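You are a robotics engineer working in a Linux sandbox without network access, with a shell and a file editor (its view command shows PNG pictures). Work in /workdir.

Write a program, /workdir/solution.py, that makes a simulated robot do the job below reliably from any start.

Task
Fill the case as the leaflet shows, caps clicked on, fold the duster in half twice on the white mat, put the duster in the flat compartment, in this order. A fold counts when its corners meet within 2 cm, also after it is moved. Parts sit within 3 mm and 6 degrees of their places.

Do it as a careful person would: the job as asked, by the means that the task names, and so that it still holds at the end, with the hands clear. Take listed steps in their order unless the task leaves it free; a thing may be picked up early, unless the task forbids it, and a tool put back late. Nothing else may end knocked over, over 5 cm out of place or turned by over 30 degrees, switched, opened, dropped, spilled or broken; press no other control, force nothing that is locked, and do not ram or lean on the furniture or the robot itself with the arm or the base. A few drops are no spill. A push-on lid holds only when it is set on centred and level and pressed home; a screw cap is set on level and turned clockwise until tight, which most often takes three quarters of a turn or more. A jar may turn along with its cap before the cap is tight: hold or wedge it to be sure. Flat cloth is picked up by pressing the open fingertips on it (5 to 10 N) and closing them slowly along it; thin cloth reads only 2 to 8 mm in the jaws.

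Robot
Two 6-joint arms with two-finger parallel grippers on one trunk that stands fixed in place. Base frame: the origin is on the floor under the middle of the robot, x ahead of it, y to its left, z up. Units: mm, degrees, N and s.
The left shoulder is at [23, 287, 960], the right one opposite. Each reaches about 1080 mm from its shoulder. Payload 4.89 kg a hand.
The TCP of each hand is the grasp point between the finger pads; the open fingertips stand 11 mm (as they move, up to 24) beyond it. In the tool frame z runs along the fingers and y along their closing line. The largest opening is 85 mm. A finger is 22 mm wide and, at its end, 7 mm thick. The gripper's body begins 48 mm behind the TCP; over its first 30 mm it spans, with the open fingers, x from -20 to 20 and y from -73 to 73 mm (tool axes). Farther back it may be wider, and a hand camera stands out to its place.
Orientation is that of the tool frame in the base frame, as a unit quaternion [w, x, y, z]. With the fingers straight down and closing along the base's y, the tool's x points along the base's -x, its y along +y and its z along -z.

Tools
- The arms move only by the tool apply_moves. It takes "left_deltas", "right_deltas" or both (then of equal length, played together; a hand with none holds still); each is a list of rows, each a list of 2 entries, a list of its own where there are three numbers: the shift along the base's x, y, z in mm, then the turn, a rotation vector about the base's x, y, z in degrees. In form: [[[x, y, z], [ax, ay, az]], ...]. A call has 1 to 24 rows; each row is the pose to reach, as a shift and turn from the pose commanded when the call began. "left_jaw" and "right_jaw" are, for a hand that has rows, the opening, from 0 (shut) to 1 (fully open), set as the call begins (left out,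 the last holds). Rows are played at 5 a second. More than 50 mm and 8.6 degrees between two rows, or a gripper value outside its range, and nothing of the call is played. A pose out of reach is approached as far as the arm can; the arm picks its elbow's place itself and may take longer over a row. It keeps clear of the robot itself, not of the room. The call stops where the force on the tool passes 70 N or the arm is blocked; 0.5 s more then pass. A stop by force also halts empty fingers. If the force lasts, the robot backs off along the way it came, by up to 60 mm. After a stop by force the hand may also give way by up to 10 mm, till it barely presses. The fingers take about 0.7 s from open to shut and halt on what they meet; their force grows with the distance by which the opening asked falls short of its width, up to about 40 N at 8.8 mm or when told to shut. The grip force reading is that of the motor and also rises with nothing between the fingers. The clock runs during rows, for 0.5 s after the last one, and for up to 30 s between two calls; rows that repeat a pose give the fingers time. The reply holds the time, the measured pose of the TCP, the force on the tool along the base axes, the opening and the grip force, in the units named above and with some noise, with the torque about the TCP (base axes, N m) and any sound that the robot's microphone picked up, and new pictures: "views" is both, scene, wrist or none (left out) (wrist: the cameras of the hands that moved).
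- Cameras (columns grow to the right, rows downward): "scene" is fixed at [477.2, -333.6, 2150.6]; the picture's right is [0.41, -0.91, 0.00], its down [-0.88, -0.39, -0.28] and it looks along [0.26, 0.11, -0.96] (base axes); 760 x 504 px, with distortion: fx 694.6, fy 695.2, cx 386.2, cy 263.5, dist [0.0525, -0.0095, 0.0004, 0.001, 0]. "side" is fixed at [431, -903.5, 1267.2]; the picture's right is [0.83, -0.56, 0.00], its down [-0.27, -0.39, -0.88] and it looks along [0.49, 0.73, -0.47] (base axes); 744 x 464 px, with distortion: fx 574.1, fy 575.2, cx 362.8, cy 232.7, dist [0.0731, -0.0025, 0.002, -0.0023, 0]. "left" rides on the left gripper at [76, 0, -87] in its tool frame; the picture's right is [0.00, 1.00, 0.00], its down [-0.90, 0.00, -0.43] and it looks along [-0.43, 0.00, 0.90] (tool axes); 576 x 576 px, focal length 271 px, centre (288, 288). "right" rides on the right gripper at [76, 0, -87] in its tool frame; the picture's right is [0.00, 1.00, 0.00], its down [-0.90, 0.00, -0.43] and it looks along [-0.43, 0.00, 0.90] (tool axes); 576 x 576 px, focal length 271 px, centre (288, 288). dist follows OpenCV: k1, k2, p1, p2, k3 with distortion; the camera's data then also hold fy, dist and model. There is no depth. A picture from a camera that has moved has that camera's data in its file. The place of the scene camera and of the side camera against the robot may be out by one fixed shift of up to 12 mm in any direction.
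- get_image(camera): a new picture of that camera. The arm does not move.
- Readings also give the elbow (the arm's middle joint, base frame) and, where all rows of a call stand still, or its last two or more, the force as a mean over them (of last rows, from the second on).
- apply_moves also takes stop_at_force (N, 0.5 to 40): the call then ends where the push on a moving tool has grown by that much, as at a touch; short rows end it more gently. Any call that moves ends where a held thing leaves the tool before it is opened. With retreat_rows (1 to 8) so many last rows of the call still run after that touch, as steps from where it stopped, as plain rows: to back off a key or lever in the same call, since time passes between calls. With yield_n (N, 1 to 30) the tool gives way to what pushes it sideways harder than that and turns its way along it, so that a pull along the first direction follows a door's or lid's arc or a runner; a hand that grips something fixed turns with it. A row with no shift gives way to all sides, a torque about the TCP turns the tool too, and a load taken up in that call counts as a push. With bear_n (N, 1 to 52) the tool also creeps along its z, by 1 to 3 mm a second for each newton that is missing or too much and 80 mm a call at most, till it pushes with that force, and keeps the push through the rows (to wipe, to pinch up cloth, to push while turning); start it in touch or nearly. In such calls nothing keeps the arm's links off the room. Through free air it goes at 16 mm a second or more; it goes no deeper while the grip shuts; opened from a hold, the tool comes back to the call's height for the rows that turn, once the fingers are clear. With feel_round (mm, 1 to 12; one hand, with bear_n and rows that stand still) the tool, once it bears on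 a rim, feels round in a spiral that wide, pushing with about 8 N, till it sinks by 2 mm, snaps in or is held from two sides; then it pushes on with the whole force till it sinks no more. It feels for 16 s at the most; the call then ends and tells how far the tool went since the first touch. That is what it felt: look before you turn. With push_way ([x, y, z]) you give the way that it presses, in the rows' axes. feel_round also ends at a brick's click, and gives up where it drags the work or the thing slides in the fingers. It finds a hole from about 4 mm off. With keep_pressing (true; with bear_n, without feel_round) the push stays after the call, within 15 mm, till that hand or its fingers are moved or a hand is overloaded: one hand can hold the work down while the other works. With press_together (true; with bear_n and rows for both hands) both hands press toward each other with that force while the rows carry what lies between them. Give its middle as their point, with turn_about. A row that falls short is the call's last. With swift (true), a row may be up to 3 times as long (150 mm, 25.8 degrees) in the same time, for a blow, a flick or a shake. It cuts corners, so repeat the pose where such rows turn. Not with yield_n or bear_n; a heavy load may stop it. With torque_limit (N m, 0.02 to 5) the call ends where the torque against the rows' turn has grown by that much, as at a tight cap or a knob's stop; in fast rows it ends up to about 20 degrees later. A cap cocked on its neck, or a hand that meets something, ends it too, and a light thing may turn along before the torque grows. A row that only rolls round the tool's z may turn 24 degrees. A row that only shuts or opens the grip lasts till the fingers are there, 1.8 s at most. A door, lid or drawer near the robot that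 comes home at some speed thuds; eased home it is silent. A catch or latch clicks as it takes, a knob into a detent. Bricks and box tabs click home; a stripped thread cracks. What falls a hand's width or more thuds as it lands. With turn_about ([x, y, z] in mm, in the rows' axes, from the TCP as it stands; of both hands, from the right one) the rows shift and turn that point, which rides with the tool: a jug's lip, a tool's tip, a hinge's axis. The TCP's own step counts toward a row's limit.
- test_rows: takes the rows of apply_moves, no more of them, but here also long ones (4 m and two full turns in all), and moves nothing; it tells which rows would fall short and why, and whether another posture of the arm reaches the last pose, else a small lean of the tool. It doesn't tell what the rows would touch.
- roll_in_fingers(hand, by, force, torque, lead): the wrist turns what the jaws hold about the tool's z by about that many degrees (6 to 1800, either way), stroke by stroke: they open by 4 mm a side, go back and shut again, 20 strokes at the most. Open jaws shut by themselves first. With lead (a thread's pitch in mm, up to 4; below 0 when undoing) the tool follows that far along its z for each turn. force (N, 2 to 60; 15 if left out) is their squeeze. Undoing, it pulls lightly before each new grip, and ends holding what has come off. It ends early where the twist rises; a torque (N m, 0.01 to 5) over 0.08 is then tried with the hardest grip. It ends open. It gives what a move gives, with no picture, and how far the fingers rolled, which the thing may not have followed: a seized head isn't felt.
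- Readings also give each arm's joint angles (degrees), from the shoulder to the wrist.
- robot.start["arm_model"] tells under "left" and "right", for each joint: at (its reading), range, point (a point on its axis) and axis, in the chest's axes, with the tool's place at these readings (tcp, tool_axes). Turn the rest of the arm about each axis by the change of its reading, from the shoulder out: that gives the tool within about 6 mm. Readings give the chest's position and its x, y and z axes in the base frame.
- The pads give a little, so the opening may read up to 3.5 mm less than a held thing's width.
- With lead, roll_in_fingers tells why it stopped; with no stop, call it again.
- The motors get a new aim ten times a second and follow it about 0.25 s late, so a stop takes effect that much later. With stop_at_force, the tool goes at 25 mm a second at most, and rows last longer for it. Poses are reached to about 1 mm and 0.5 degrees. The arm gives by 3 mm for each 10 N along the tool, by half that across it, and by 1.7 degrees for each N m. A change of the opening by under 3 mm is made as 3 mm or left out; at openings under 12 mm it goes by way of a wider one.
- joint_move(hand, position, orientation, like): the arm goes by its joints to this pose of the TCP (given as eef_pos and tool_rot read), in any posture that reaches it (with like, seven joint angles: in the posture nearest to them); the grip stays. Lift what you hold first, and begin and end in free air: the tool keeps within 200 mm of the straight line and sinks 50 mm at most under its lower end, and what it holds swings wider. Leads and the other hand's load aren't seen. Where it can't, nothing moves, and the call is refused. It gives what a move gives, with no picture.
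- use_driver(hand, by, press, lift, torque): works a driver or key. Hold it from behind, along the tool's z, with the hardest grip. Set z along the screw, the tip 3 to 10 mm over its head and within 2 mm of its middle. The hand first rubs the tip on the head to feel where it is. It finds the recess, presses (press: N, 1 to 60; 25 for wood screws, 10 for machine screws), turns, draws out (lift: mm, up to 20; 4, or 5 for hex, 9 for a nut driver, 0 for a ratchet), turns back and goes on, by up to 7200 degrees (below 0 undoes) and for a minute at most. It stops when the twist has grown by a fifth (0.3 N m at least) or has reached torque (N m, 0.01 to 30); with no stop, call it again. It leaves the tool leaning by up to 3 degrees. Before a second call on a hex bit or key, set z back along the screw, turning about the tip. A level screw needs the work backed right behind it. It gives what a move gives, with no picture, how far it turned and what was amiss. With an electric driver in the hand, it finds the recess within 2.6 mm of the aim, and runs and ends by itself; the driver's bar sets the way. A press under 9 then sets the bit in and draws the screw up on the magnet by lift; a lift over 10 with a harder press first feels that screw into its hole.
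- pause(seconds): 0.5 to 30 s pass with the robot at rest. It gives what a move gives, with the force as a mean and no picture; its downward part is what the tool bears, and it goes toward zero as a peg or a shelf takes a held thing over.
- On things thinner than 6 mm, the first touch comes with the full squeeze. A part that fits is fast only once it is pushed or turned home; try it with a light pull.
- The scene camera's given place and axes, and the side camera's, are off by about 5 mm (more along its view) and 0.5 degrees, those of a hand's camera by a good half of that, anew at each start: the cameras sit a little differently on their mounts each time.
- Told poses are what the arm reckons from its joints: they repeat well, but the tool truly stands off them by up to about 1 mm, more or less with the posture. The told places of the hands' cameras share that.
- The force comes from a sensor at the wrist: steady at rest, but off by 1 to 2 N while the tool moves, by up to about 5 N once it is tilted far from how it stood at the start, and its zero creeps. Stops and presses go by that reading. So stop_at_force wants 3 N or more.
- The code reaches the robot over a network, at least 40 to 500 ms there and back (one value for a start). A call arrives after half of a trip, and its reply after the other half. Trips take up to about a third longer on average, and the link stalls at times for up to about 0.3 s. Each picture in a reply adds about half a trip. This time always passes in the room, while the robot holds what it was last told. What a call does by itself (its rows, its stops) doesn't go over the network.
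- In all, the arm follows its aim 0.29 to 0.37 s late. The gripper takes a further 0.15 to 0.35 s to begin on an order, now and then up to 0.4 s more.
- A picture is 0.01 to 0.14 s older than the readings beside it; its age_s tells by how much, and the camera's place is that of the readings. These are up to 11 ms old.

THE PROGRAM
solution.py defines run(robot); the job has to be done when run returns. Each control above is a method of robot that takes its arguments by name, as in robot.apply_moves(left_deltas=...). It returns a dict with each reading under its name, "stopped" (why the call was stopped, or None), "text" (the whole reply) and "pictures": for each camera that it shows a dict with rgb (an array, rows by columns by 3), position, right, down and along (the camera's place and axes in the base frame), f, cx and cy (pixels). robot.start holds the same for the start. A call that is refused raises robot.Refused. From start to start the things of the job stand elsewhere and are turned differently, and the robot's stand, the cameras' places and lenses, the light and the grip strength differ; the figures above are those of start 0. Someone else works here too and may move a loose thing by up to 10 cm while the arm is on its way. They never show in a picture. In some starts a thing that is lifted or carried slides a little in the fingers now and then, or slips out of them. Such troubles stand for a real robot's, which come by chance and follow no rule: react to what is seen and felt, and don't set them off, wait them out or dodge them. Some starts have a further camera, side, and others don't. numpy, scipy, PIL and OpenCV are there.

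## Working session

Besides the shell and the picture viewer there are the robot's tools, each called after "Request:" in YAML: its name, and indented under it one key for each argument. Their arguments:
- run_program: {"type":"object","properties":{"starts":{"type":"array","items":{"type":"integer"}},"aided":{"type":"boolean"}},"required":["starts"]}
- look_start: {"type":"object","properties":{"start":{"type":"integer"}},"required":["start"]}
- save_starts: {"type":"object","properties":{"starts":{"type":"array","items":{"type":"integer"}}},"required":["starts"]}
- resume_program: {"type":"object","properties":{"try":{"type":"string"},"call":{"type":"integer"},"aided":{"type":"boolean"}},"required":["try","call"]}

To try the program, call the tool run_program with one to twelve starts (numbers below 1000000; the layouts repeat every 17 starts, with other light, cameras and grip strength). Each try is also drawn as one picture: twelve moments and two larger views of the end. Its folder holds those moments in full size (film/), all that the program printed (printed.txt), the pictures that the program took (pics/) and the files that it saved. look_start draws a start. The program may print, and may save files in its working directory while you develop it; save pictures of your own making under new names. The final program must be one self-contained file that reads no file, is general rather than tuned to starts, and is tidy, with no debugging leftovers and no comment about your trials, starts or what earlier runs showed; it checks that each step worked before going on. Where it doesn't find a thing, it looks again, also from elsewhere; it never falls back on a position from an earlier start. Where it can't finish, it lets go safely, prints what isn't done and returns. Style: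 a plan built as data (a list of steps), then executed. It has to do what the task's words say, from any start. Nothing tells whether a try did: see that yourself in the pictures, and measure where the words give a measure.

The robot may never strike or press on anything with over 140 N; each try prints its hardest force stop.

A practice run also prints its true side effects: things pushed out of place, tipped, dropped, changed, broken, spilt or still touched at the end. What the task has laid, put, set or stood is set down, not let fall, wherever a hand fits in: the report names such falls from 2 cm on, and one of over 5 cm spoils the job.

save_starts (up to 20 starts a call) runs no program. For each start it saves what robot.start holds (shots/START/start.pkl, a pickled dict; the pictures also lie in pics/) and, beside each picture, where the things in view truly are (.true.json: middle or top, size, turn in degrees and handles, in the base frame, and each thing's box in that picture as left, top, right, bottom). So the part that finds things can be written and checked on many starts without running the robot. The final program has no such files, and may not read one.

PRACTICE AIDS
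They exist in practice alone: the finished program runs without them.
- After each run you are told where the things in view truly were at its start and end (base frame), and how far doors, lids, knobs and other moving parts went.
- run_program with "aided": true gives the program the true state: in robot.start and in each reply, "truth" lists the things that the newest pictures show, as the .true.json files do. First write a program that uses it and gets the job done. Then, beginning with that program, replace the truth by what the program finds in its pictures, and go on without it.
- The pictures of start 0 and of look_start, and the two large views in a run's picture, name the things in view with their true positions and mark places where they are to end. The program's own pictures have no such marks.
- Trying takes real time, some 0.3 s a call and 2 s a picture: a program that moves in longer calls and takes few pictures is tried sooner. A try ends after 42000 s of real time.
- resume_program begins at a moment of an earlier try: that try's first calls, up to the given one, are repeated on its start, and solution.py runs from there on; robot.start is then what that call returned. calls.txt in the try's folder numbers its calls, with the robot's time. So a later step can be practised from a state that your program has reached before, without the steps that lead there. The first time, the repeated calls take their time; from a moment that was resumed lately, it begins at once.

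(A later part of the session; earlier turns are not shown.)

View /workdir/tmp/m0.png

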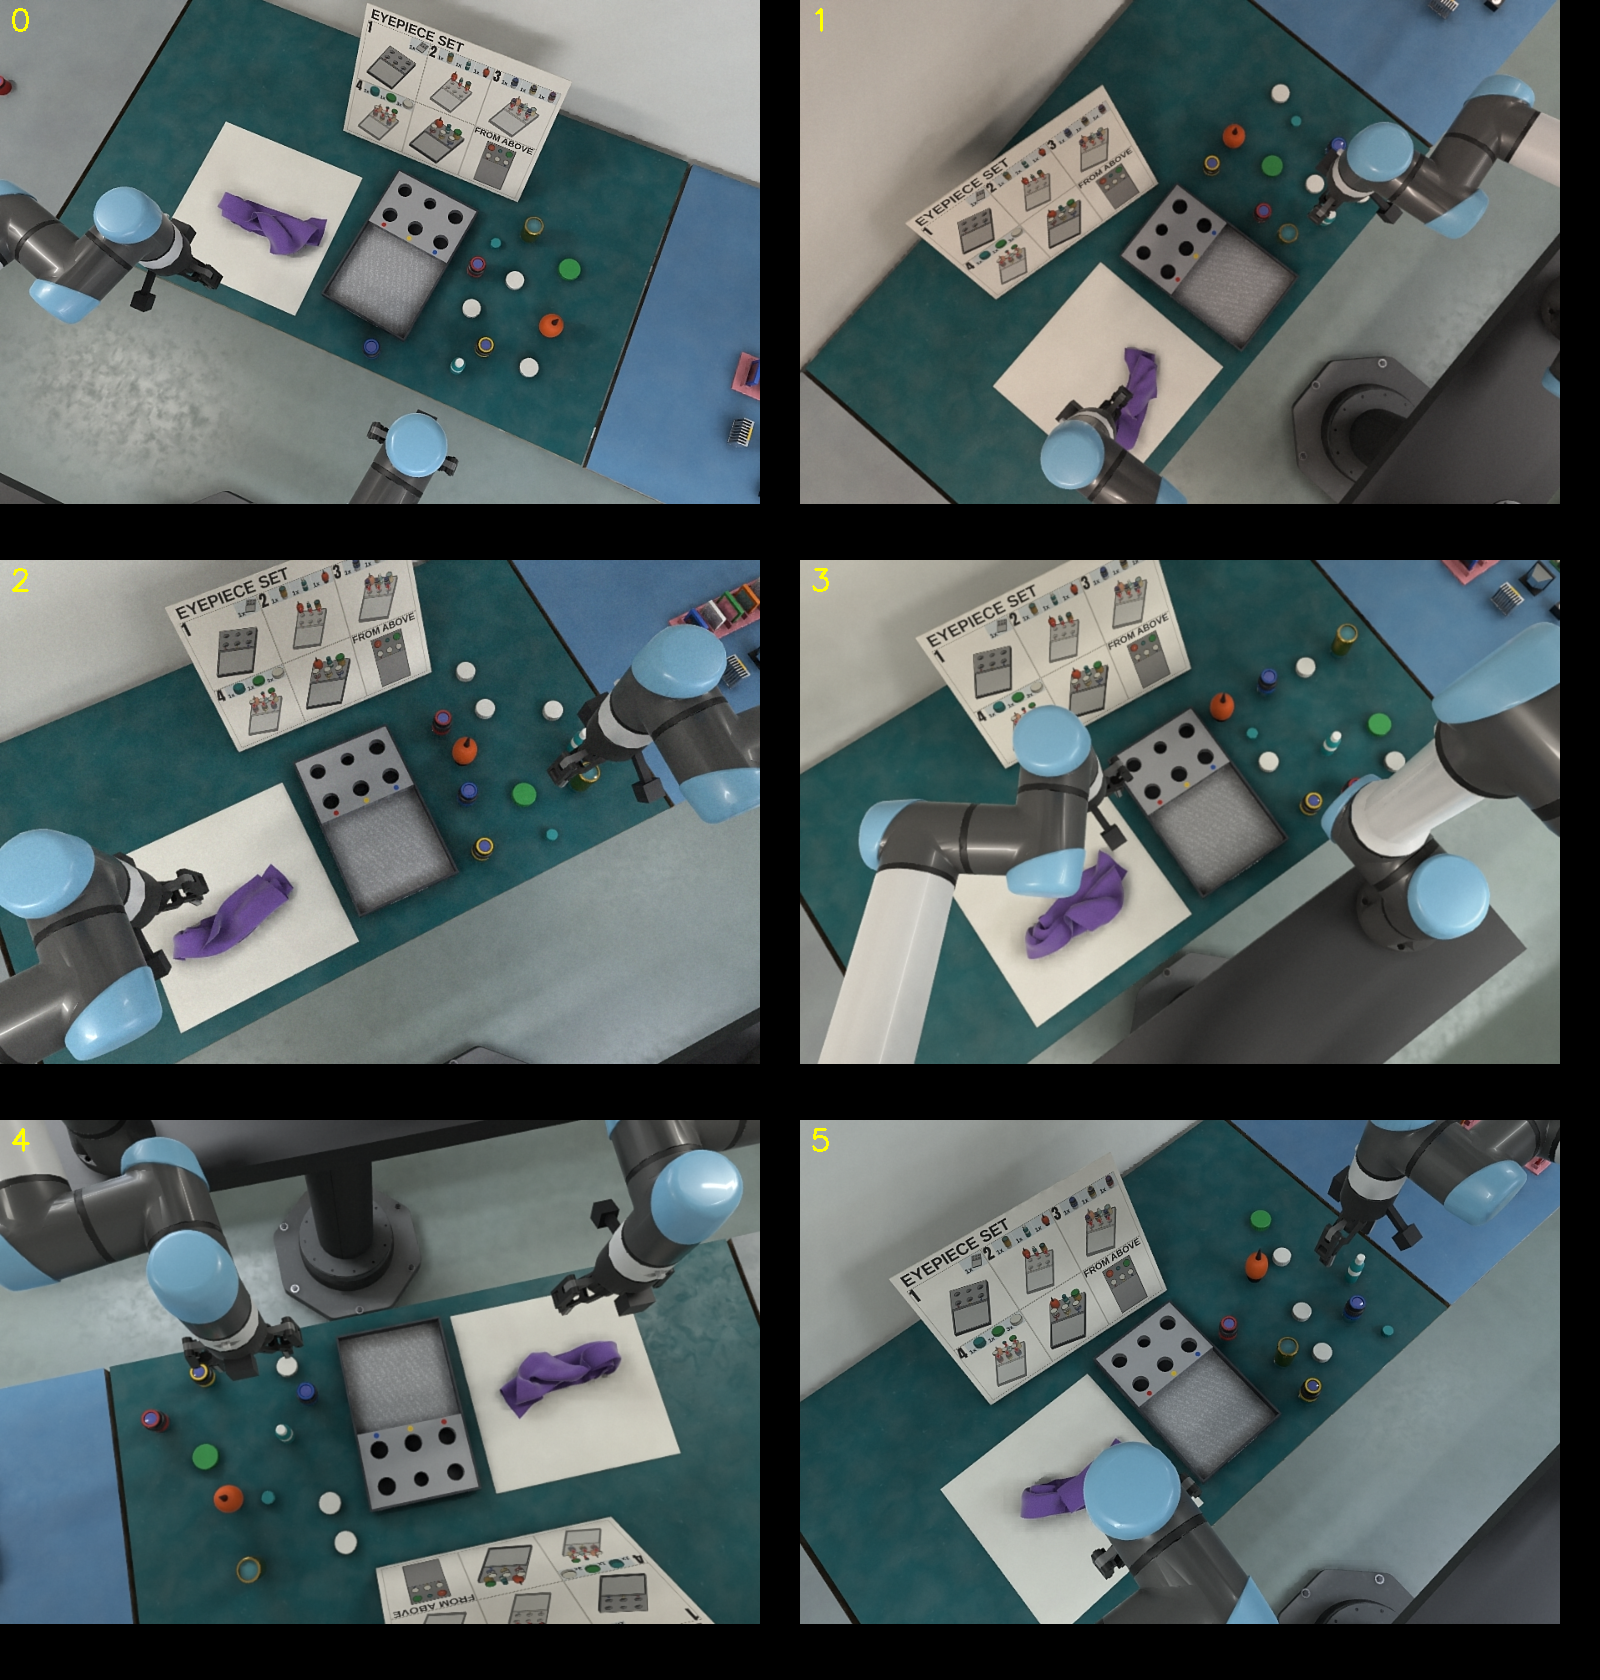

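View /workdir/tmp/m6.png

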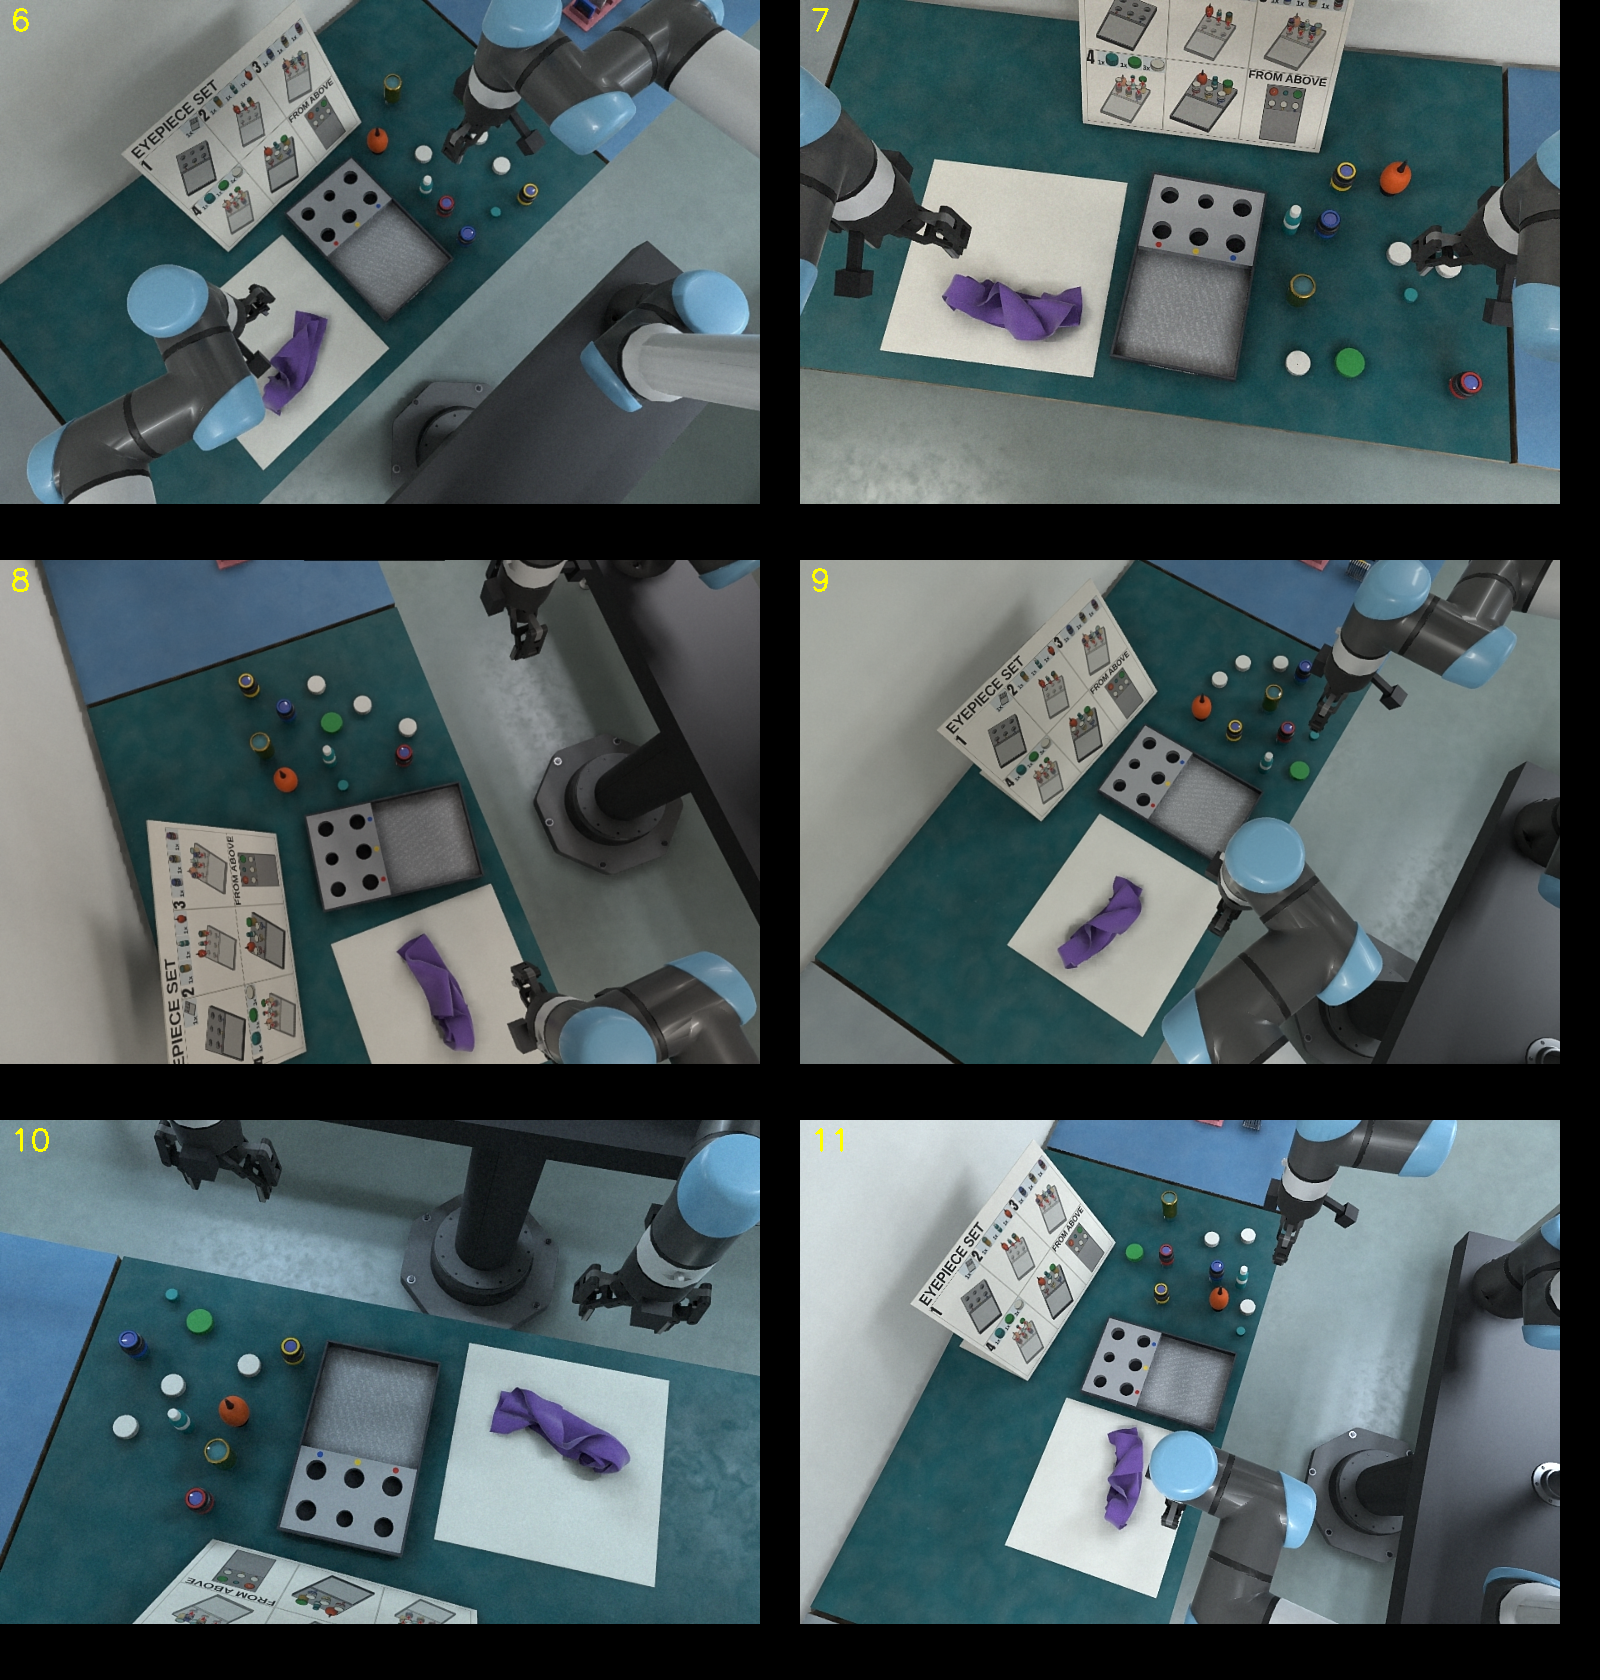

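View /workdir/tmp/m12.png

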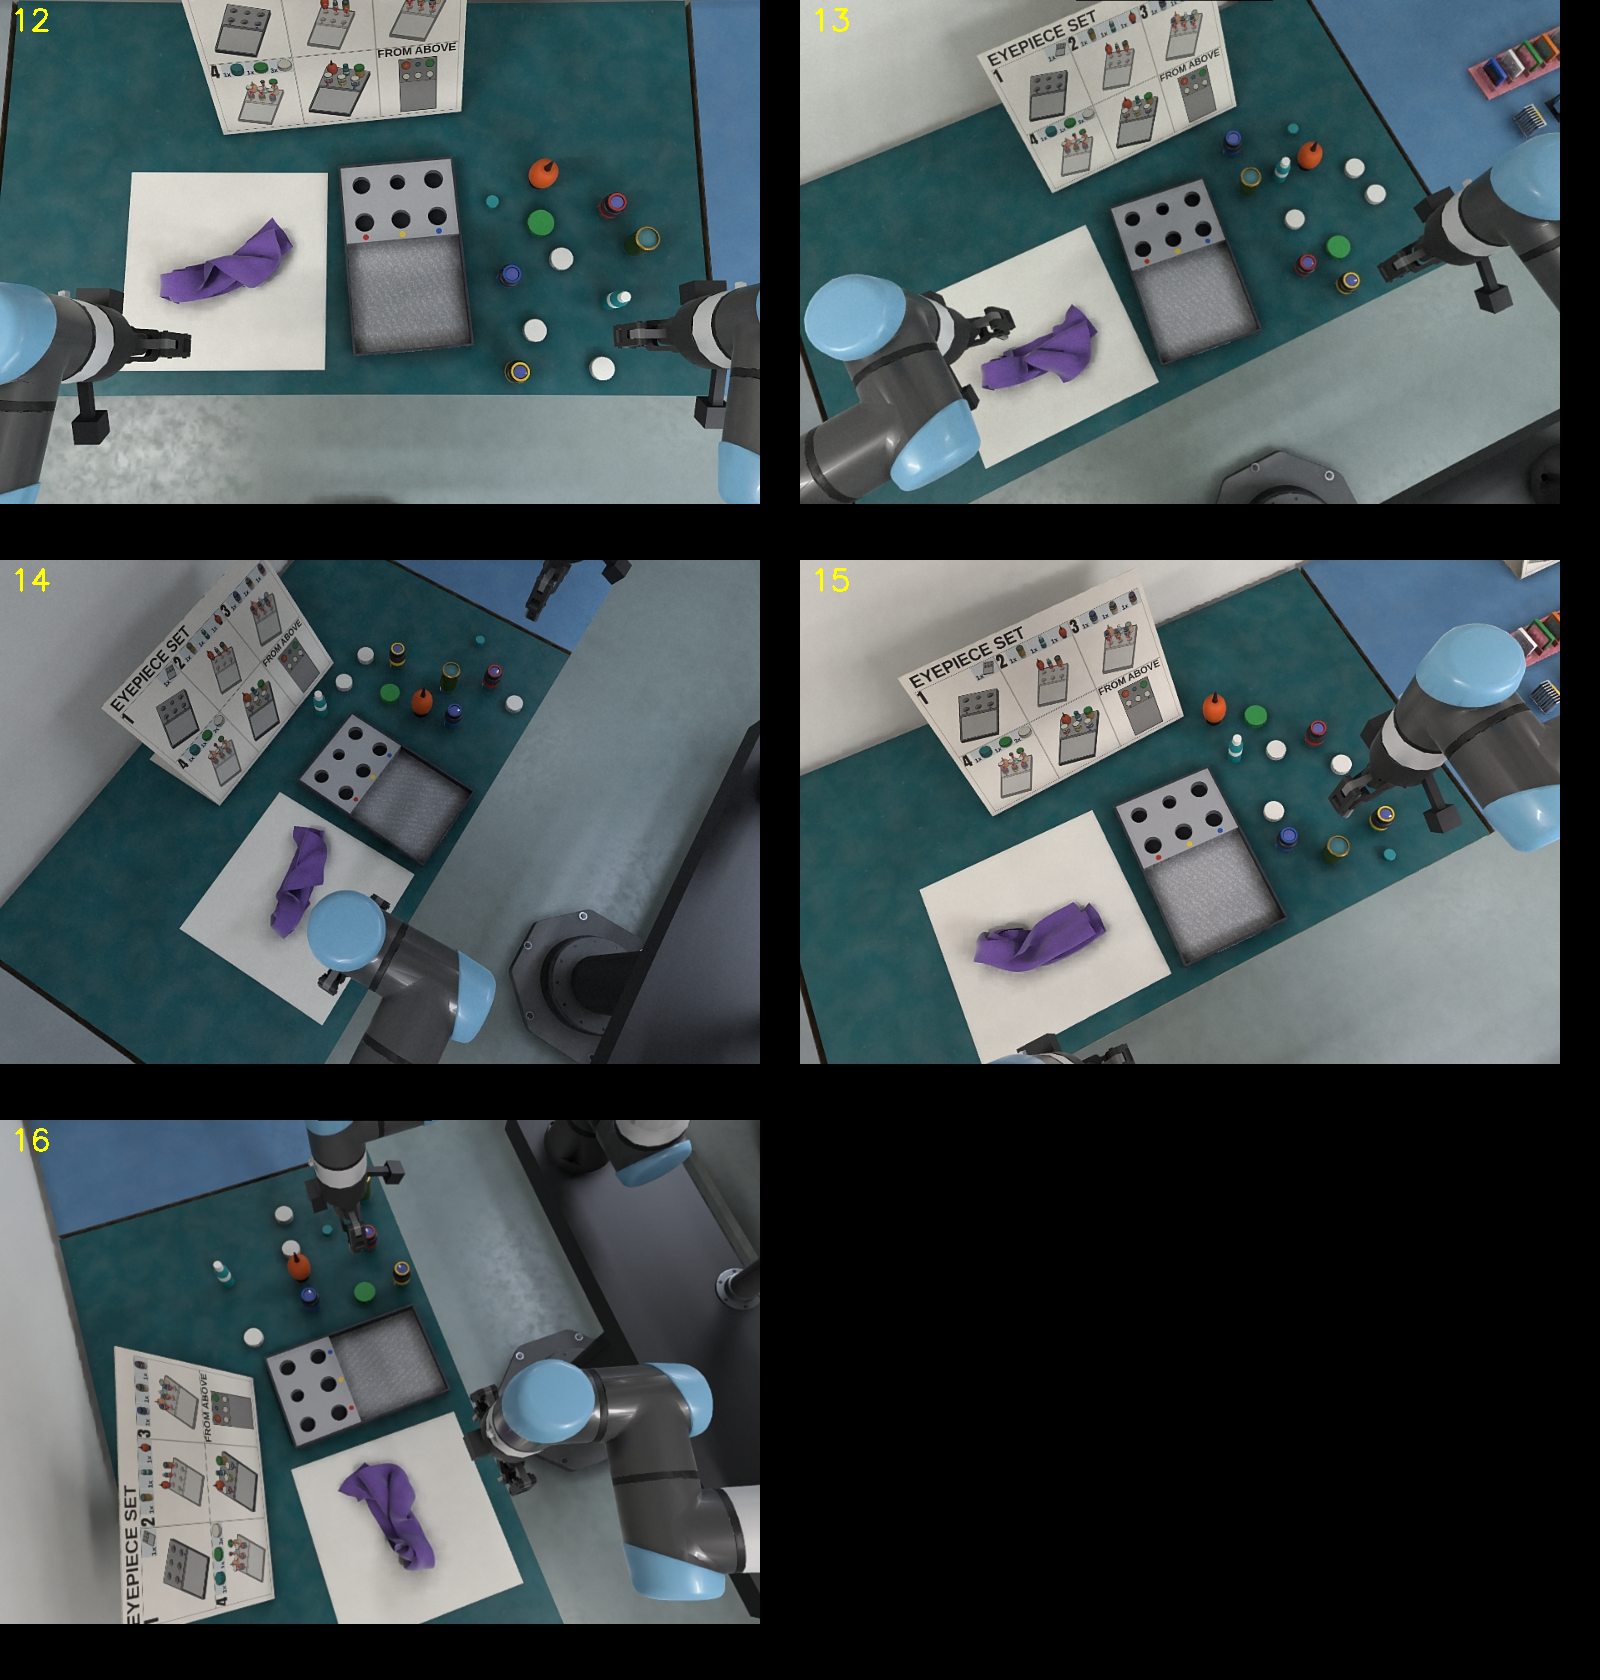

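```bash
cd /workdir; cat > tmp/reach.py <<'E'
import json, numpy as np
for i in range(17):
    th={}
    L=[]
    for c in ('scene','side','left','right'):
        t=json.load(open(f'shots/{i}/pics/000_{c}.true.json'))
        for x in t['things']:
            th[(x['name'],tuple(x.get('centre',x.get('top'))))]=x
    case=[x for x in th.values() if x['name']=='eyepiece case'][0]
    parts=[x for x in th.values() if x['name'] not in('eyepiece case','duster','white mat','flat compartment')]
    P=np.array([p['centre'][:2] for p in parts])
    d=np.linalg.norm(P-[60,-420],axis=1)
    D=np.linalg.norm(P[:,None]-P[None],axis=2)+np.eye(len(P))*999
    c=np.array(case['centre'][:2]); a=np.radians(case['yaw']+90); R=np.array([[np.cos(a),-np.sin(a)],[np.sin(a),np.cos(a)]])
    Q=(P-c)@R
    gap=np.maximum(np.abs(Q[:,0])-162,np.abs(Q[:,1])-99)
    far=c+R@[125,60]
    print(i,len(parts),'reach %.0f..%.0f'%(d.min(),d.max()),'mindist %.0f'%D.min(),'mingap case %.0f'%gap.min(),'rel',Q.min(0).round(),Q.max(0).round(),'far hole %.0f'%np.linalg.norm(far-[60,-420]), set(tuple(p['size']) for p in parts) if i<3 else '')
E
python3 tmp/reach.py
cat > solution.py <<'E'
import numpy as np
from scipy.spatial.transform import Rotation as Rot
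DOWN=Rot.from_quat([0,1,0,0])
def rot(q): return Rot.from_quat([q[1],q[2],q[3],q[0]])
def run(robot):
    st={'r':robot.start}
    print([m for m in dir(robot) if not m.startswith('_')])
    def move(hand,p,R,jaw=None,views='none'):
        r=st['r']; p0=np.array(r[hand+'_eef_pos']); R0=rot(r[hand+'_tool_rot'])
        d=np.array(p)-p0; w=(R*R0.inv()).as_rotvec(degrees=True)
        n=int(max(np.linalg.norm(d)/45,np.linalg.norm(w)/8))+1
        rows=[[(d*k/n).tolist(),(w*k/n).tolist()] for k in range(1,n+1)]
        kw={hand+'_deltas':rows,'views':views}
        if jaw is not None: kw[hand+'_jaw']=jaw
        r=robot.apply_moves(**kw); st['r']=r
        print(r['text']); print({k:v for k,v in r.items() if k not in('text','pictures','truth')})
        return r
    T=robot.start['truth']; print(T)
    T=T['things'] if isinstance(T,dict) else T
    case=[t for t in T if t['name']=='eyepiece case'][0]; c=np.array(case['centre'])
    def pitch(a): return Rot.from_euler('y',-a,degrees=True)*DOWN
    move('left',[c[0]-40,c[1]+310,900],pitch(0),views='wrist')
    move('right',[c[0]+160,c[1]-100,1030],pitch(55),views='wrist')
    move('right',[c[0]+250,c[1]-110,990],pitch(65),views='wrist')
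    move('right',[c[0]+250,c[1]+60,990],pitch(65),views='wrist')
    move('right',[c[0]+130,c[1],860],pitch(0),views='wrist')
    move('right',[c[0]+50,c[1]-280,900],pitch(0),views='wrist')
    move('right',[c[0]-100,c[1]-280,880],pitch(40),views='both')
    print(robot.test_rows(right_deltas=[[[600,0,0],[0,0,0]]]))
E
```

```text
0 11 reach 646..966 mindist 66 mingap case 49 rel [-211. -342.] [167. -51.] far hole 998 {(37.0, 37.0, 62.0), (38.0, 38.0, 14.0), (45.0, 45.0, 14.0), (22.0, 22.0, 14.0), (26.0, 26.0, 80.0), (45.0, 45.0, 102.0), (39.0, 39.0, 78.0)}
1 11 reach 480..789 mindist 68 mingap case 49 rel [-157. -389.] [ 127. -148.] far hole 881 {(37.0, 37.0, 62.0), (38.0, 38.0, 14.0), (45.0, 45.0, 14.0), (22.0, 22.0, 14.0), (26.0, 26.0, 80.0), (45.0, 45.0, 102.0), (39.0, 39.0, 78.0)}
2 11 reach 532..900 mindist 73 mingap case 57 rel [-165. -416.] [ 209. -156.] far hole 935 {(37.0, 37.0, 62.0), (38.0, 38.0, 14.0), (45.0, 45.0, 14.0), (22.0, 22.0, 14.0), (26.0, 26.0, 80.0), (45.0, 45.0, 102.0), (39.0, 39.0, 78.0)}
3 12 reach 233..686 mindist 65 mingap case 44 rel [-157. -755.] [ 120. -143.] far hole 552 
4 11 reach 491..868 mindist 61 mingap case 51 rel [-133. -436.] [ 212. -150.] far hole 892 
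5 11 reach 468..828 mindist 74 mingap case 39 rel [-173. -424.] [ 188. -138.] far hole 912 
6 11 reach 343..720 mindist 61 mingap case 48 rel [-173. -402.] [ 206. -147.] far hole 719 
7 11 reach 518..861 mindist 58 mingap case 47 rel [-116. -435.] [ 214. -146.] far hole 909 
8 11 reach 627..905 mindist 60 mingap case 47 rel [ -86. -390.] [ 220. -146.] far hole 964 
9 11 reach 526..793 mindist 64 mingap case 56 rel [-206. -420.] [  75. -155.] far hole 922 
10 11 reach 546..871 mindist 73 mingap case 47 rel [-194. -408.] [ 145. -146.] far hole 908 
11 11 reach 593..887 mindist 64 mingap case 60 rel [-156. -423.] [ 161. -159.] far hole 968 
12 11 reach 513..839 mindist 70 mingap case 61 rel [-217. -385.] [ 112. -160.] far hole 909 
13 11 reach 492..843 mindist 61 mingap case 74 rel [-132. -411.] [ 206. -173.] far hole 891 
14 11 reach 579..991 mindist 73 mingap case 62 rel [-122. -428.] [226. -68.] far hole 963 
15 11 reach 568..980 mindist 63 mingap case 60 rel [-136. -337.] [ 259. -159.] far hole 922 
16 11 reach 477..808 mindist 64 mingap case 53 rel [-161. -400.] [ 184. -152.] far hole 832 
```

Request:
run_program:
  starts: [1]
  aided: true

```text
start 1: the program ran to its end; ended at 16 s after 8 calls; force stops 0; side effects: none; picture: runs/002_start1/film.png
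truly, at the start (base frame, mm): eyepiece case middle [679.0, -10.0, 752.0], turned -88.0 degrees; red eyepiece middle [665.0, -167.0, 771.0], turned -5.0 degrees; yellow eyepiece middle [810.0, -174.0, 771.0], turned 110.0 degrees; blue eyepiece middle [635.0, -371.0, 771.0], turned -83.0 degrees; brass extender tube middle [597.0, -161.0, 779.0], turned 17.0 degrees; lens fluid bottle middle [556.0, -246.0, 780.0], turned -95.0 degrees; orange dust blower middle [814.0, -251.0, 791.0], turned -73.0 degrees; white eye cap middle [802.0, -395.0, 747.0], turned -50.0 degrees; white eye cap middle [620.0, -291.0, 747.0], turned -146.0 degrees; white eye cap middle [533.0, -339.0, 747.0], turned -59.0 degrees; green tube cap middle [714.0, -262.0, 747.0], turned -122.0 degrees; teal bottle cap middle [738.0, -369.0, 747.0], turned -68.0 degrees; duster middle [609.0, 322.0, 758.0], its own corners [[568.0, 380.0, 743.0], [611.0, 316.0, 743.0], [703.0, 233.0, 743.0], [585.0, 268.0, 743.0]], 19% lying open; white mat top [690.0, 300.0, 742.0], turned -90.0 degrees; flat compartment top [613.0, -13.0, 745.0], turned -88.0 degrees
truly, at the end (base frame, mm): eyepiece case middle [679.0, -10.0, 752.0], turned -88.0 degrees; red eyepiece middle [665.0, -167.0, 771.0], turned -5.0 degrees; yellow eyepiece middle [810.0, -174.0, 771.0], turned 110.0 degrees; blue eyepiece middle [635.0, -371.0, 771.0], turned -83.0 degrees; brass extender tube middle [597.0, -161.0, 779.0], turned 17.0 degrees; lens fluid bottle middle [556.0, -246.0, 780.0], turned -95.0 degrees; orange dust blower middle [814.0, -251.0, 791.0], turned -73.0 degrees; white eye cap middle [802.0, -395.0, 747.0], turned -50.0 degrees; white eye cap middle [620.0, -291.0, 747.0], turned -146.0 degrees; white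 eye cap middle [533.0, -339.0, 747.0], turned -59.0 degrees; green tube cap middle [714.0, -262.0, 747.0], turned -122.0 degrees; teal bottle cap middle [738.0, -369.0, 747.0], turned -68.0 degrees; duster middle [609.0, 322.0, 758.0], its own corners [[568.0, 380.0, 743.0], [611.0, 316.0, 743.0], [703.0, 233.0, 743.0], [585.0, 268.0, 743.0]], 19% lying open; white mat top [690.0, 300.0, 742.0], turned -90.0 degrees; flat compartment top [613.0, -13.0, 745.0], turned -88.0 degrees; eyepiece leaflet middle [1019.0, 104.0, 873.0], turned -104.0 degrees
 by 70.0 mm and 0.0 degrees; no clear posture reaches the last pose from here)', 'truth': [{'name': 'eyepiece case', 'centre': [679.0, -10.0, 752.0], 'size': [198.0, 324.0, 24.0], 'yaw': -88.0, 'tilt': 0, 'foot_top_z': [740.0, 764.0]}, {'name': 'red eyepiece', 'centre': [665.0, -167.0, 771.0], 'size': [37.0, 37.0, 62.0], 'yaw': -5.0, 'tilt': 0, 'foot_top_z': [740.0, 802.0]}, {'name': 'yellow eyepiece', 'centre': [810.0, -174.0, 771.0], 'size': [37.0, 37.0, 62.0], 'yaw': 110.0, 'tilt': 0, 'foot_top_z': [740.0, 802.0]}, {'name': 'blue eyepiece', 'centre': [635.0, -371.0, 771.0], 'size': [37.0, 37.0, 62.0], 'yaw': -83.0, 'tilt': 0, 'foot_top_z': [740.0, 802.0]}, {'name': 'brass extender tube', 'centre': [597.0, -161.0, 779.0], 'size': [39.0, 39.0, 78.0], 'yaw': 17.0, 'tilt': 0, 'foot_top_z': [740.0, 818.0]}, {'name': 'lens fluid bottle', 'centre': [556.0, -246.0, 780.0], 'size': [26.0, 26.0, 80.0], 'yaw': -95.0, 'tilt': 0, 'foot_top_z': [740.0, 820.0]}, {'name': 'orange dust blower', 'centre': [814.0, -251.0, 791.0], 'size': [45.0, 45.0, 102.0], 'yaw': -73.0, 'tilt': 0, 'foot_top_z': [740.0, 842.0]}, {'name': 'white eye cap', 'centre': [802.0, -395.0, 747.0], 'size': [38.0, 38.0, 14.0], 'yaw': -50.0, 'tilt': 0, 'foot_top_z': [740.0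, 754.0]}, {'name': 'white eye cap', 'centre': [620.0, -291.0, 747.0], 'size': [38.0, 38.0, 14.0], 'yaw': -146.0, 'tilt': 0, 'foot_top_z': [740.0, 754.0]}, {'name': 'white eye cap', 'centre': [533.0, -339.0, 747.0], 'size': [38.0, 38.0, 14.0], 'yaw': -59.0, 'tilt': 0, 'foot_top_z': [740.0, 754.0]}, {'name': 'green tube cap', 'centre': [714.0, -262.0, 747.0], 'size': [45.0, 45.0, 14.0], 'yaw': -122.0, 'tilt': 0, 'foot_top_z': [740.0, 754.0]}, {'name': 'teal bottle cap', 'centre': [738.0, -369.0, 747.0], 'size': [22.0, 22.0, 14.0], 'yaw': -68.0, 'tilt': 0, 'foot_top_z': [740.0, 754.0]}, {'name': 'duster', 'centre': [609.0, 322.0, 758.0], 'corners': [[703.0, 233.0, 743.0], [597.0, 414.0, 759.0], [557.0, 375.0, 765.0], [645.0, 203.0, 754.0]], 'top_z': 795.0, 'own_corners': [[568.0, 380.0, 743.0], [611.0, 316.0, 743.0], [703.0, 233.0, 743.0], [585.0, 268.0, 743.0]], 'lies_open': 0.19}, {'name': 'white mat', 'top': [690.0, 300.0, 742.0], 'size': [336.0, 336.0], 'yaw': -90.0}, {'name': 'flat compartment', 'top': [613.0, -13.0, 745.0], 'size': [188.0, 182.0], 'yaw': -88.0}, {'name': 'eyepiece leaflet', 'centre': [1019.0, 104.0, 873.0], 'size': [420.0, 193.0, 265.0], 'yaw': -104.0, 'tilt': 0, 'foot_top_z': [740.0, 1005.0]}], 'pictures': {}}
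```

```bash
cd /workdir; ls -R runs | head -60; cat runs/002_start1/calls.txt; cut -c1-600 runs/002_start1/printed.txt | grep -v "^{" | head -50; tail -c 6000 runs/002_start1/printed.txt | head -c 3000
```

```text
runs:
002_start1

runs/002_start1:
calls.txt
film
film.png
pics
printed.txt
solution.py

runs/002_start1/film:
00_0s.png
01_0s.png
02_5s.png
03_5s.png
04_5s.png
05_13s.png
06_13s.png
07_15s.png
08_15s.png
09_15s.png
10_16s.png
11_16s.png

runs/002_start1/pics:
000_left.json
000_left.png
000_right.json
000_right.png
000_scene.json
000_scene.png
000_side.json
000_side.png
001_left.json
001_left.png
002_right.json
002_right.png
003_right.json
003_right.png
005_right.json
005_right.png
006_right.json
006_right.png
007_right.json
007_right.png
009_right.json
009_right.png
009_scene.json
009_scene.png
1 1.6 s apply_moves
2 4.0 s apply_moves
3 5.5 s apply_moves
4 7.2 s apply_moves
5 9.9 s apply_moves
6 13.1 s apply_moves
7 15.2 s apply_moves
8 15.6 s test_rows
['Refused', 'start']
[{'name': 'eyepiece case', 'centre': [679.0, -10.0, 752.0], 'size': [198.0, 324.0, 24.0], 'yaw': -88.0, 'tilt': 0, 'foot_top_z': [740.0, 764.0]}, {'name': 'red eyepiece', 'centre': [665.0, -167.0, 771.0], 'size': [37.0, 37.0, 62.0], 'yaw': -5.0, 'tilt': 0, 'foot_top_z': [740.0, 802.0]}, {'name': 'yellow eyepiece', 'centre': [810.0, -174.0, 771.0], 'size': [37.0, 37.0, 62.0], 'yaw': 110.0, 'tilt': 0, 'foot_top_z': [740.0, 802.0]}, {'name': 'blue eyepiece', 'centre': [635.0, -371.0, 771.0], 'size': [37.0, 37.0, 62.0], 'yaw': -83.0, 'tilt': 0, 'foot_top_z': [740.0, 802.0]}, {'name': 'brass extend
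t: 1.6
left_eef_pos: [638.4, 299.9, 900.0]
left_tool_rot: [-0.001, -0.002, 1.0, -0.001]
left_contact_force: [-0.1, -0.4, 0.3]
left_torque: [0.04, -0.01, -0.01]
left_finger_gap: 85.1
left_gripper_force: 0.1
left_joint angles: [-1.4, 20.5, 0.0, 103.0, 123.4, 89.9, -1.2]
left_elbow: [209.1, 417.0, 1358.0]
right_eef_pos: [587.1, -224.9, 1030.8]
right_tool_rot: [0.002, -0.001, 1.0, 0.0]
right_contact_force: [0.3, 0.1, 0.0]
right_torque: [0.0, 0.02, -0.01]
right_finger_gap: 85.1
right_gripper_force: 0.0
right_joint angles: [6.5, 9.2, 0.0, 96.6, 106.0, 90.0, 6.5]
right_elbow: [126.9, -405.0, 1380.1]
left joints allow a turn about the tool's z of: [170.0, -170.0]
chest position: [-0.0, -0.1, 960.1]
chest axes: [[1.0, -0.0001, 0.0], [0.0001, 1.0, 0.0], [0.0, 0.0, 1.0]]
t: 4.0
left_eef_pos: [638.7, 300.4, 899.7]
left_tool_rot: [-0.001, -0.002, 1.0, -0.001]
left_contact_force: [0.0, -0.5, -0.5]
left_torque: [0.07, -0.02, 0.0]
left_finger_gap: 85.1
left_gripper_force: 0.1
left_joint angles: [-1.5, 20.4, 0.0, 103.1, 123.4, 89.9, -1.3]
left_elbow: [208.0, 417.0, 1358.0]
right_eef_pos: [839.0, -109.3, 1030.3]
right_tool_rot: [0.46, 0.001, 0.888, 0.0]
right_contact_force: [-1.1, -5.4, -3.7]
right_torque: [0.48, -0.52, 0.65]
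right_finger_gap: 85.1
right_gripper_force: 0.1
right_joint angles: [16.4, 36.9, 0.0, 85.6, 176.0, 103.3, 9.7]
right_elbow: [303.0, -341.1, 1300.1]
right joints allow a turn about the tool's z of: [160.0, -180.0]
chest position: [0.2, -0.0, 960.1]
chest axes: [[1.0, 0.0001, -0.0002], [-0.0001, 1.0, -0.0001], [0.0002, 0.0001, 1.0]]
t: 5.5
left_eef_pos: [638.4, 300.1, 899.9]
left_tool_rot: [0.0, -0.002, 1.0, -0.001]
left_contact_force: [-0.1, 0.1, 0.2]
left_torque: [-0.04, -0.01, 0.01]
left_finger_gap: 85.1
left_gripper_force: 0.1
left_joint angles: [-1.4, 20.4, 0.0, 103.0, 123.4, 89.9, -1.2]
638.4, 300.3, 899.9]
left_tool_rot: [0.0, -0.002, 1.0, -0.001]
left_contact_force: [0.1, -0.5, 0.5]
left_torque: [0.04, 0.03, 0.0]
left_finger_gap: 85.1
left_gripper_force: 0.0
left_joint angles: [-1.5, 20.4, 0.0, 103.0, 123.4, 89.9, -1.3]
left_elbow: [209.0, 417.0, 1357.9]
right_eef_pos: [729.6, -288.8, 899.7]
right_tool_rot: [0.0, 0.0, 1.0, 0.0]
right_contact_force: [0.2, -0.1, 0.5]
right_torque: [0.03, 0.03, -0.01]
right_finger_gap: 85.1
right_gripper_force: 0.0
right_joint angles: [-0.3, 31.4, 0.0, 86.1, 117.5, 90.0, -0.2]
right_elbow: [281.1, -413.8, 1322.9]
right joints allow a turn about the tool's z of: [170.0, -170.0]
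chest position: [-0.0, -0.1, 960.1]
chest axes: [[1.0, 0.0, 0.0], [0.0, 1.0, 0.0], [0.0, 0.0, 1.0]]
{'stopped': None, 't': 13.1, 'left_eef_pos': [638.4, 300.3, 899.9], 'left_tool_rot': [0.0, -0.002, 1.0, -0.001], 'left_contact_force': [0.1, -0.5, 0.5], 'left_torque': [0.04, 0.03, 0.0], 'left_finger_gap': 85.1, 'left_gripper_force': 0.0, 'left_joint angles': [-1.5, 20.4, 0.0, 103.0, 123.4, 89.9, -1.3], 'left_elbow': [209.0, 417.0, 1357.9], 'right_eef_pos': [729.6, -288.8, 899.7], 'right_tool_rot': [0.0, 0.0, 1.0, 0.0], 'right_contact_force': [0.2, -0.1, 0.5], 'right_torque': [0.03, 0.03, -0.01], 'right_finger_gap': 85.1, 'right_gripper_force': 0.0, 'right_joint angles': [-0.3, 31.4, 0.0, 86.1, 117.5, 90.0, -0.2], 'right_elbow': [281.1, -413.8, 1322.9], "right joints allow a turn about the tool's z of": [170.0, -170.0], 'chest position': [-0.0, -0.1, 960.1], 'chest axes': [[1.0, 0.0, 0.0], [0.0, 1.0, 0.0], [0.0, 0.0, 1.0]]}
t: 15.2
left_eef_pos: [638.5, 300.2, 899.9]
left_tool_rot: [-0.001, -0.002, 1.0, -0.001]
left_contact_force: [-0.2, 0.0, 0.2]
left_torque: [-0.02, -0.02, 0.0]
left_finger_gap: 85.1
left_gripper_force: 0.2
left_joint angles: [-1.5, 20.4, 0.0, 103.0, 123.4, 89.9, -1.3]
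left_elbow: [209.0, 417.0, 1357.9]
right_eef_pos: [578.6, -289.9, 879.9]
right_tool_rot: [0.345, 0.0, 0.939, -0.001]
right_contact_force: [-0.4, -4.1, -2.2]
right_torque: [0.49, -0.22, 0.4]
right_finger_gap: 85.1
right_gripper_force: 0.0
right_joint angles: [-0.6, 18.7, 0.0, 139.1, 198.1, 89.7, -0.5]
right_elbow: [195.9, -413.9, 1362.9]
right joints allow a turn about the tool's z of: [170.0, -170.0]
chest position: [-0.0, -0.1, 960.1]
chest axes: [[1.0, -0.0001, 0.0], [0.0001, 1.0, 0.0], [0.0, 0.0, 1.0]]
{'stopped': None, 't': 15.2, 'left_eef_pos': [638.5, 300.2, 899.9], 'left_tool_rot': [-0.001, -0.002, 1.0, -0.001], 'left_contact_force': [-0.2, 0.0, 0.2], 'left_torque': [-0.02, -0.02, 0.0], 'left_finger_gap': 85.1, 'left_gripper_force': 0.2, 'left_joint angles': [-1.5, 20.4, 0.0, 103.0, 123.4, 89.9, -1.3], 'left_elbow': [209.0, 417.0, 1357.9], 'right_eef_pos': [578.6, -289.9, 879.9], 'right_tool_rot': [0.345, 0.0, 0.939, -0.001], 'right_contact_force': [-0.4, -4.1, -2.2], 'right_torque': [0.49, -0.22, 0.4], 'right_finger_gap': 85.1, 'right_gripper_force': 0.0, 'right_joint angles': [-0.6, 18.7, 0.0, 139.1, 198.1, 89.7, -0.5], 'right_elbow':
```

```bash
cd /workdir; cat > tmp/mont.py <<'E'
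import sys, cv2, numpy as np
# usage: mont.py out cols scale [r] files...
out=sys.argv[1]; cols=int(sys.argv[2]); sc=float(sys.argv[3]); fs=sys.argv[4:]
ims=[]
for f in fs:
    im=cv2.imread(f)
    im=cv2.resize(im,None,fx=sc,fy=sc,interpolation=cv2.INTER_CUBIC if sc>1 else cv2.INTER_AREA)
    cv2.putText(im,f.split('/')[-1][:-4],(3,14),0,0.5,(0,255,255),1); ims.append(im)
H=max(i.shape[0] for i in ims); W=max(i.shape[1] for i in ims)
rows=(len(ims)+cols-1)//cols
M=np.zeros((H*rows,W*cols,3),np.uint8)
for k,i in enumerate(ims): M[k//cols*H:k//cols*H+i.shape[0],k%cols*W:k%cols*W+i.shape[1]]=i
cv2.imwrite(out,M)
E
cd runs/002_start1/pics; python3 ../../../tmp/mont.py ../../../tmp/a.png 3 1 001_left.png 002_right.png 003_right.png 006_right.png 007_right.png 009_right.png; grep -o "'text': '[^']*'" ../printed.txt | tail -1
python3 -c "
import cv2
a=cv2.imread('003_right.png')[::-1,::-1];b=cv2.imread('005_right.png')[::-1,::-1]
import numpy as np
cv2.imwrite('/workdir/tmp/b.png',cv2.resize(np.hstack([a,b]),None,fx=1.5,fy=1.5,interpolation=cv2.INTER_CUBIC))"
```

```text
'text': 'right hand would fall short: row 1 (row 1: joint 3 at its end (1 is at the shoulder); short by 70.0 mm and 0.0 degrees; no clear posture reaches the last pose from here)'
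```

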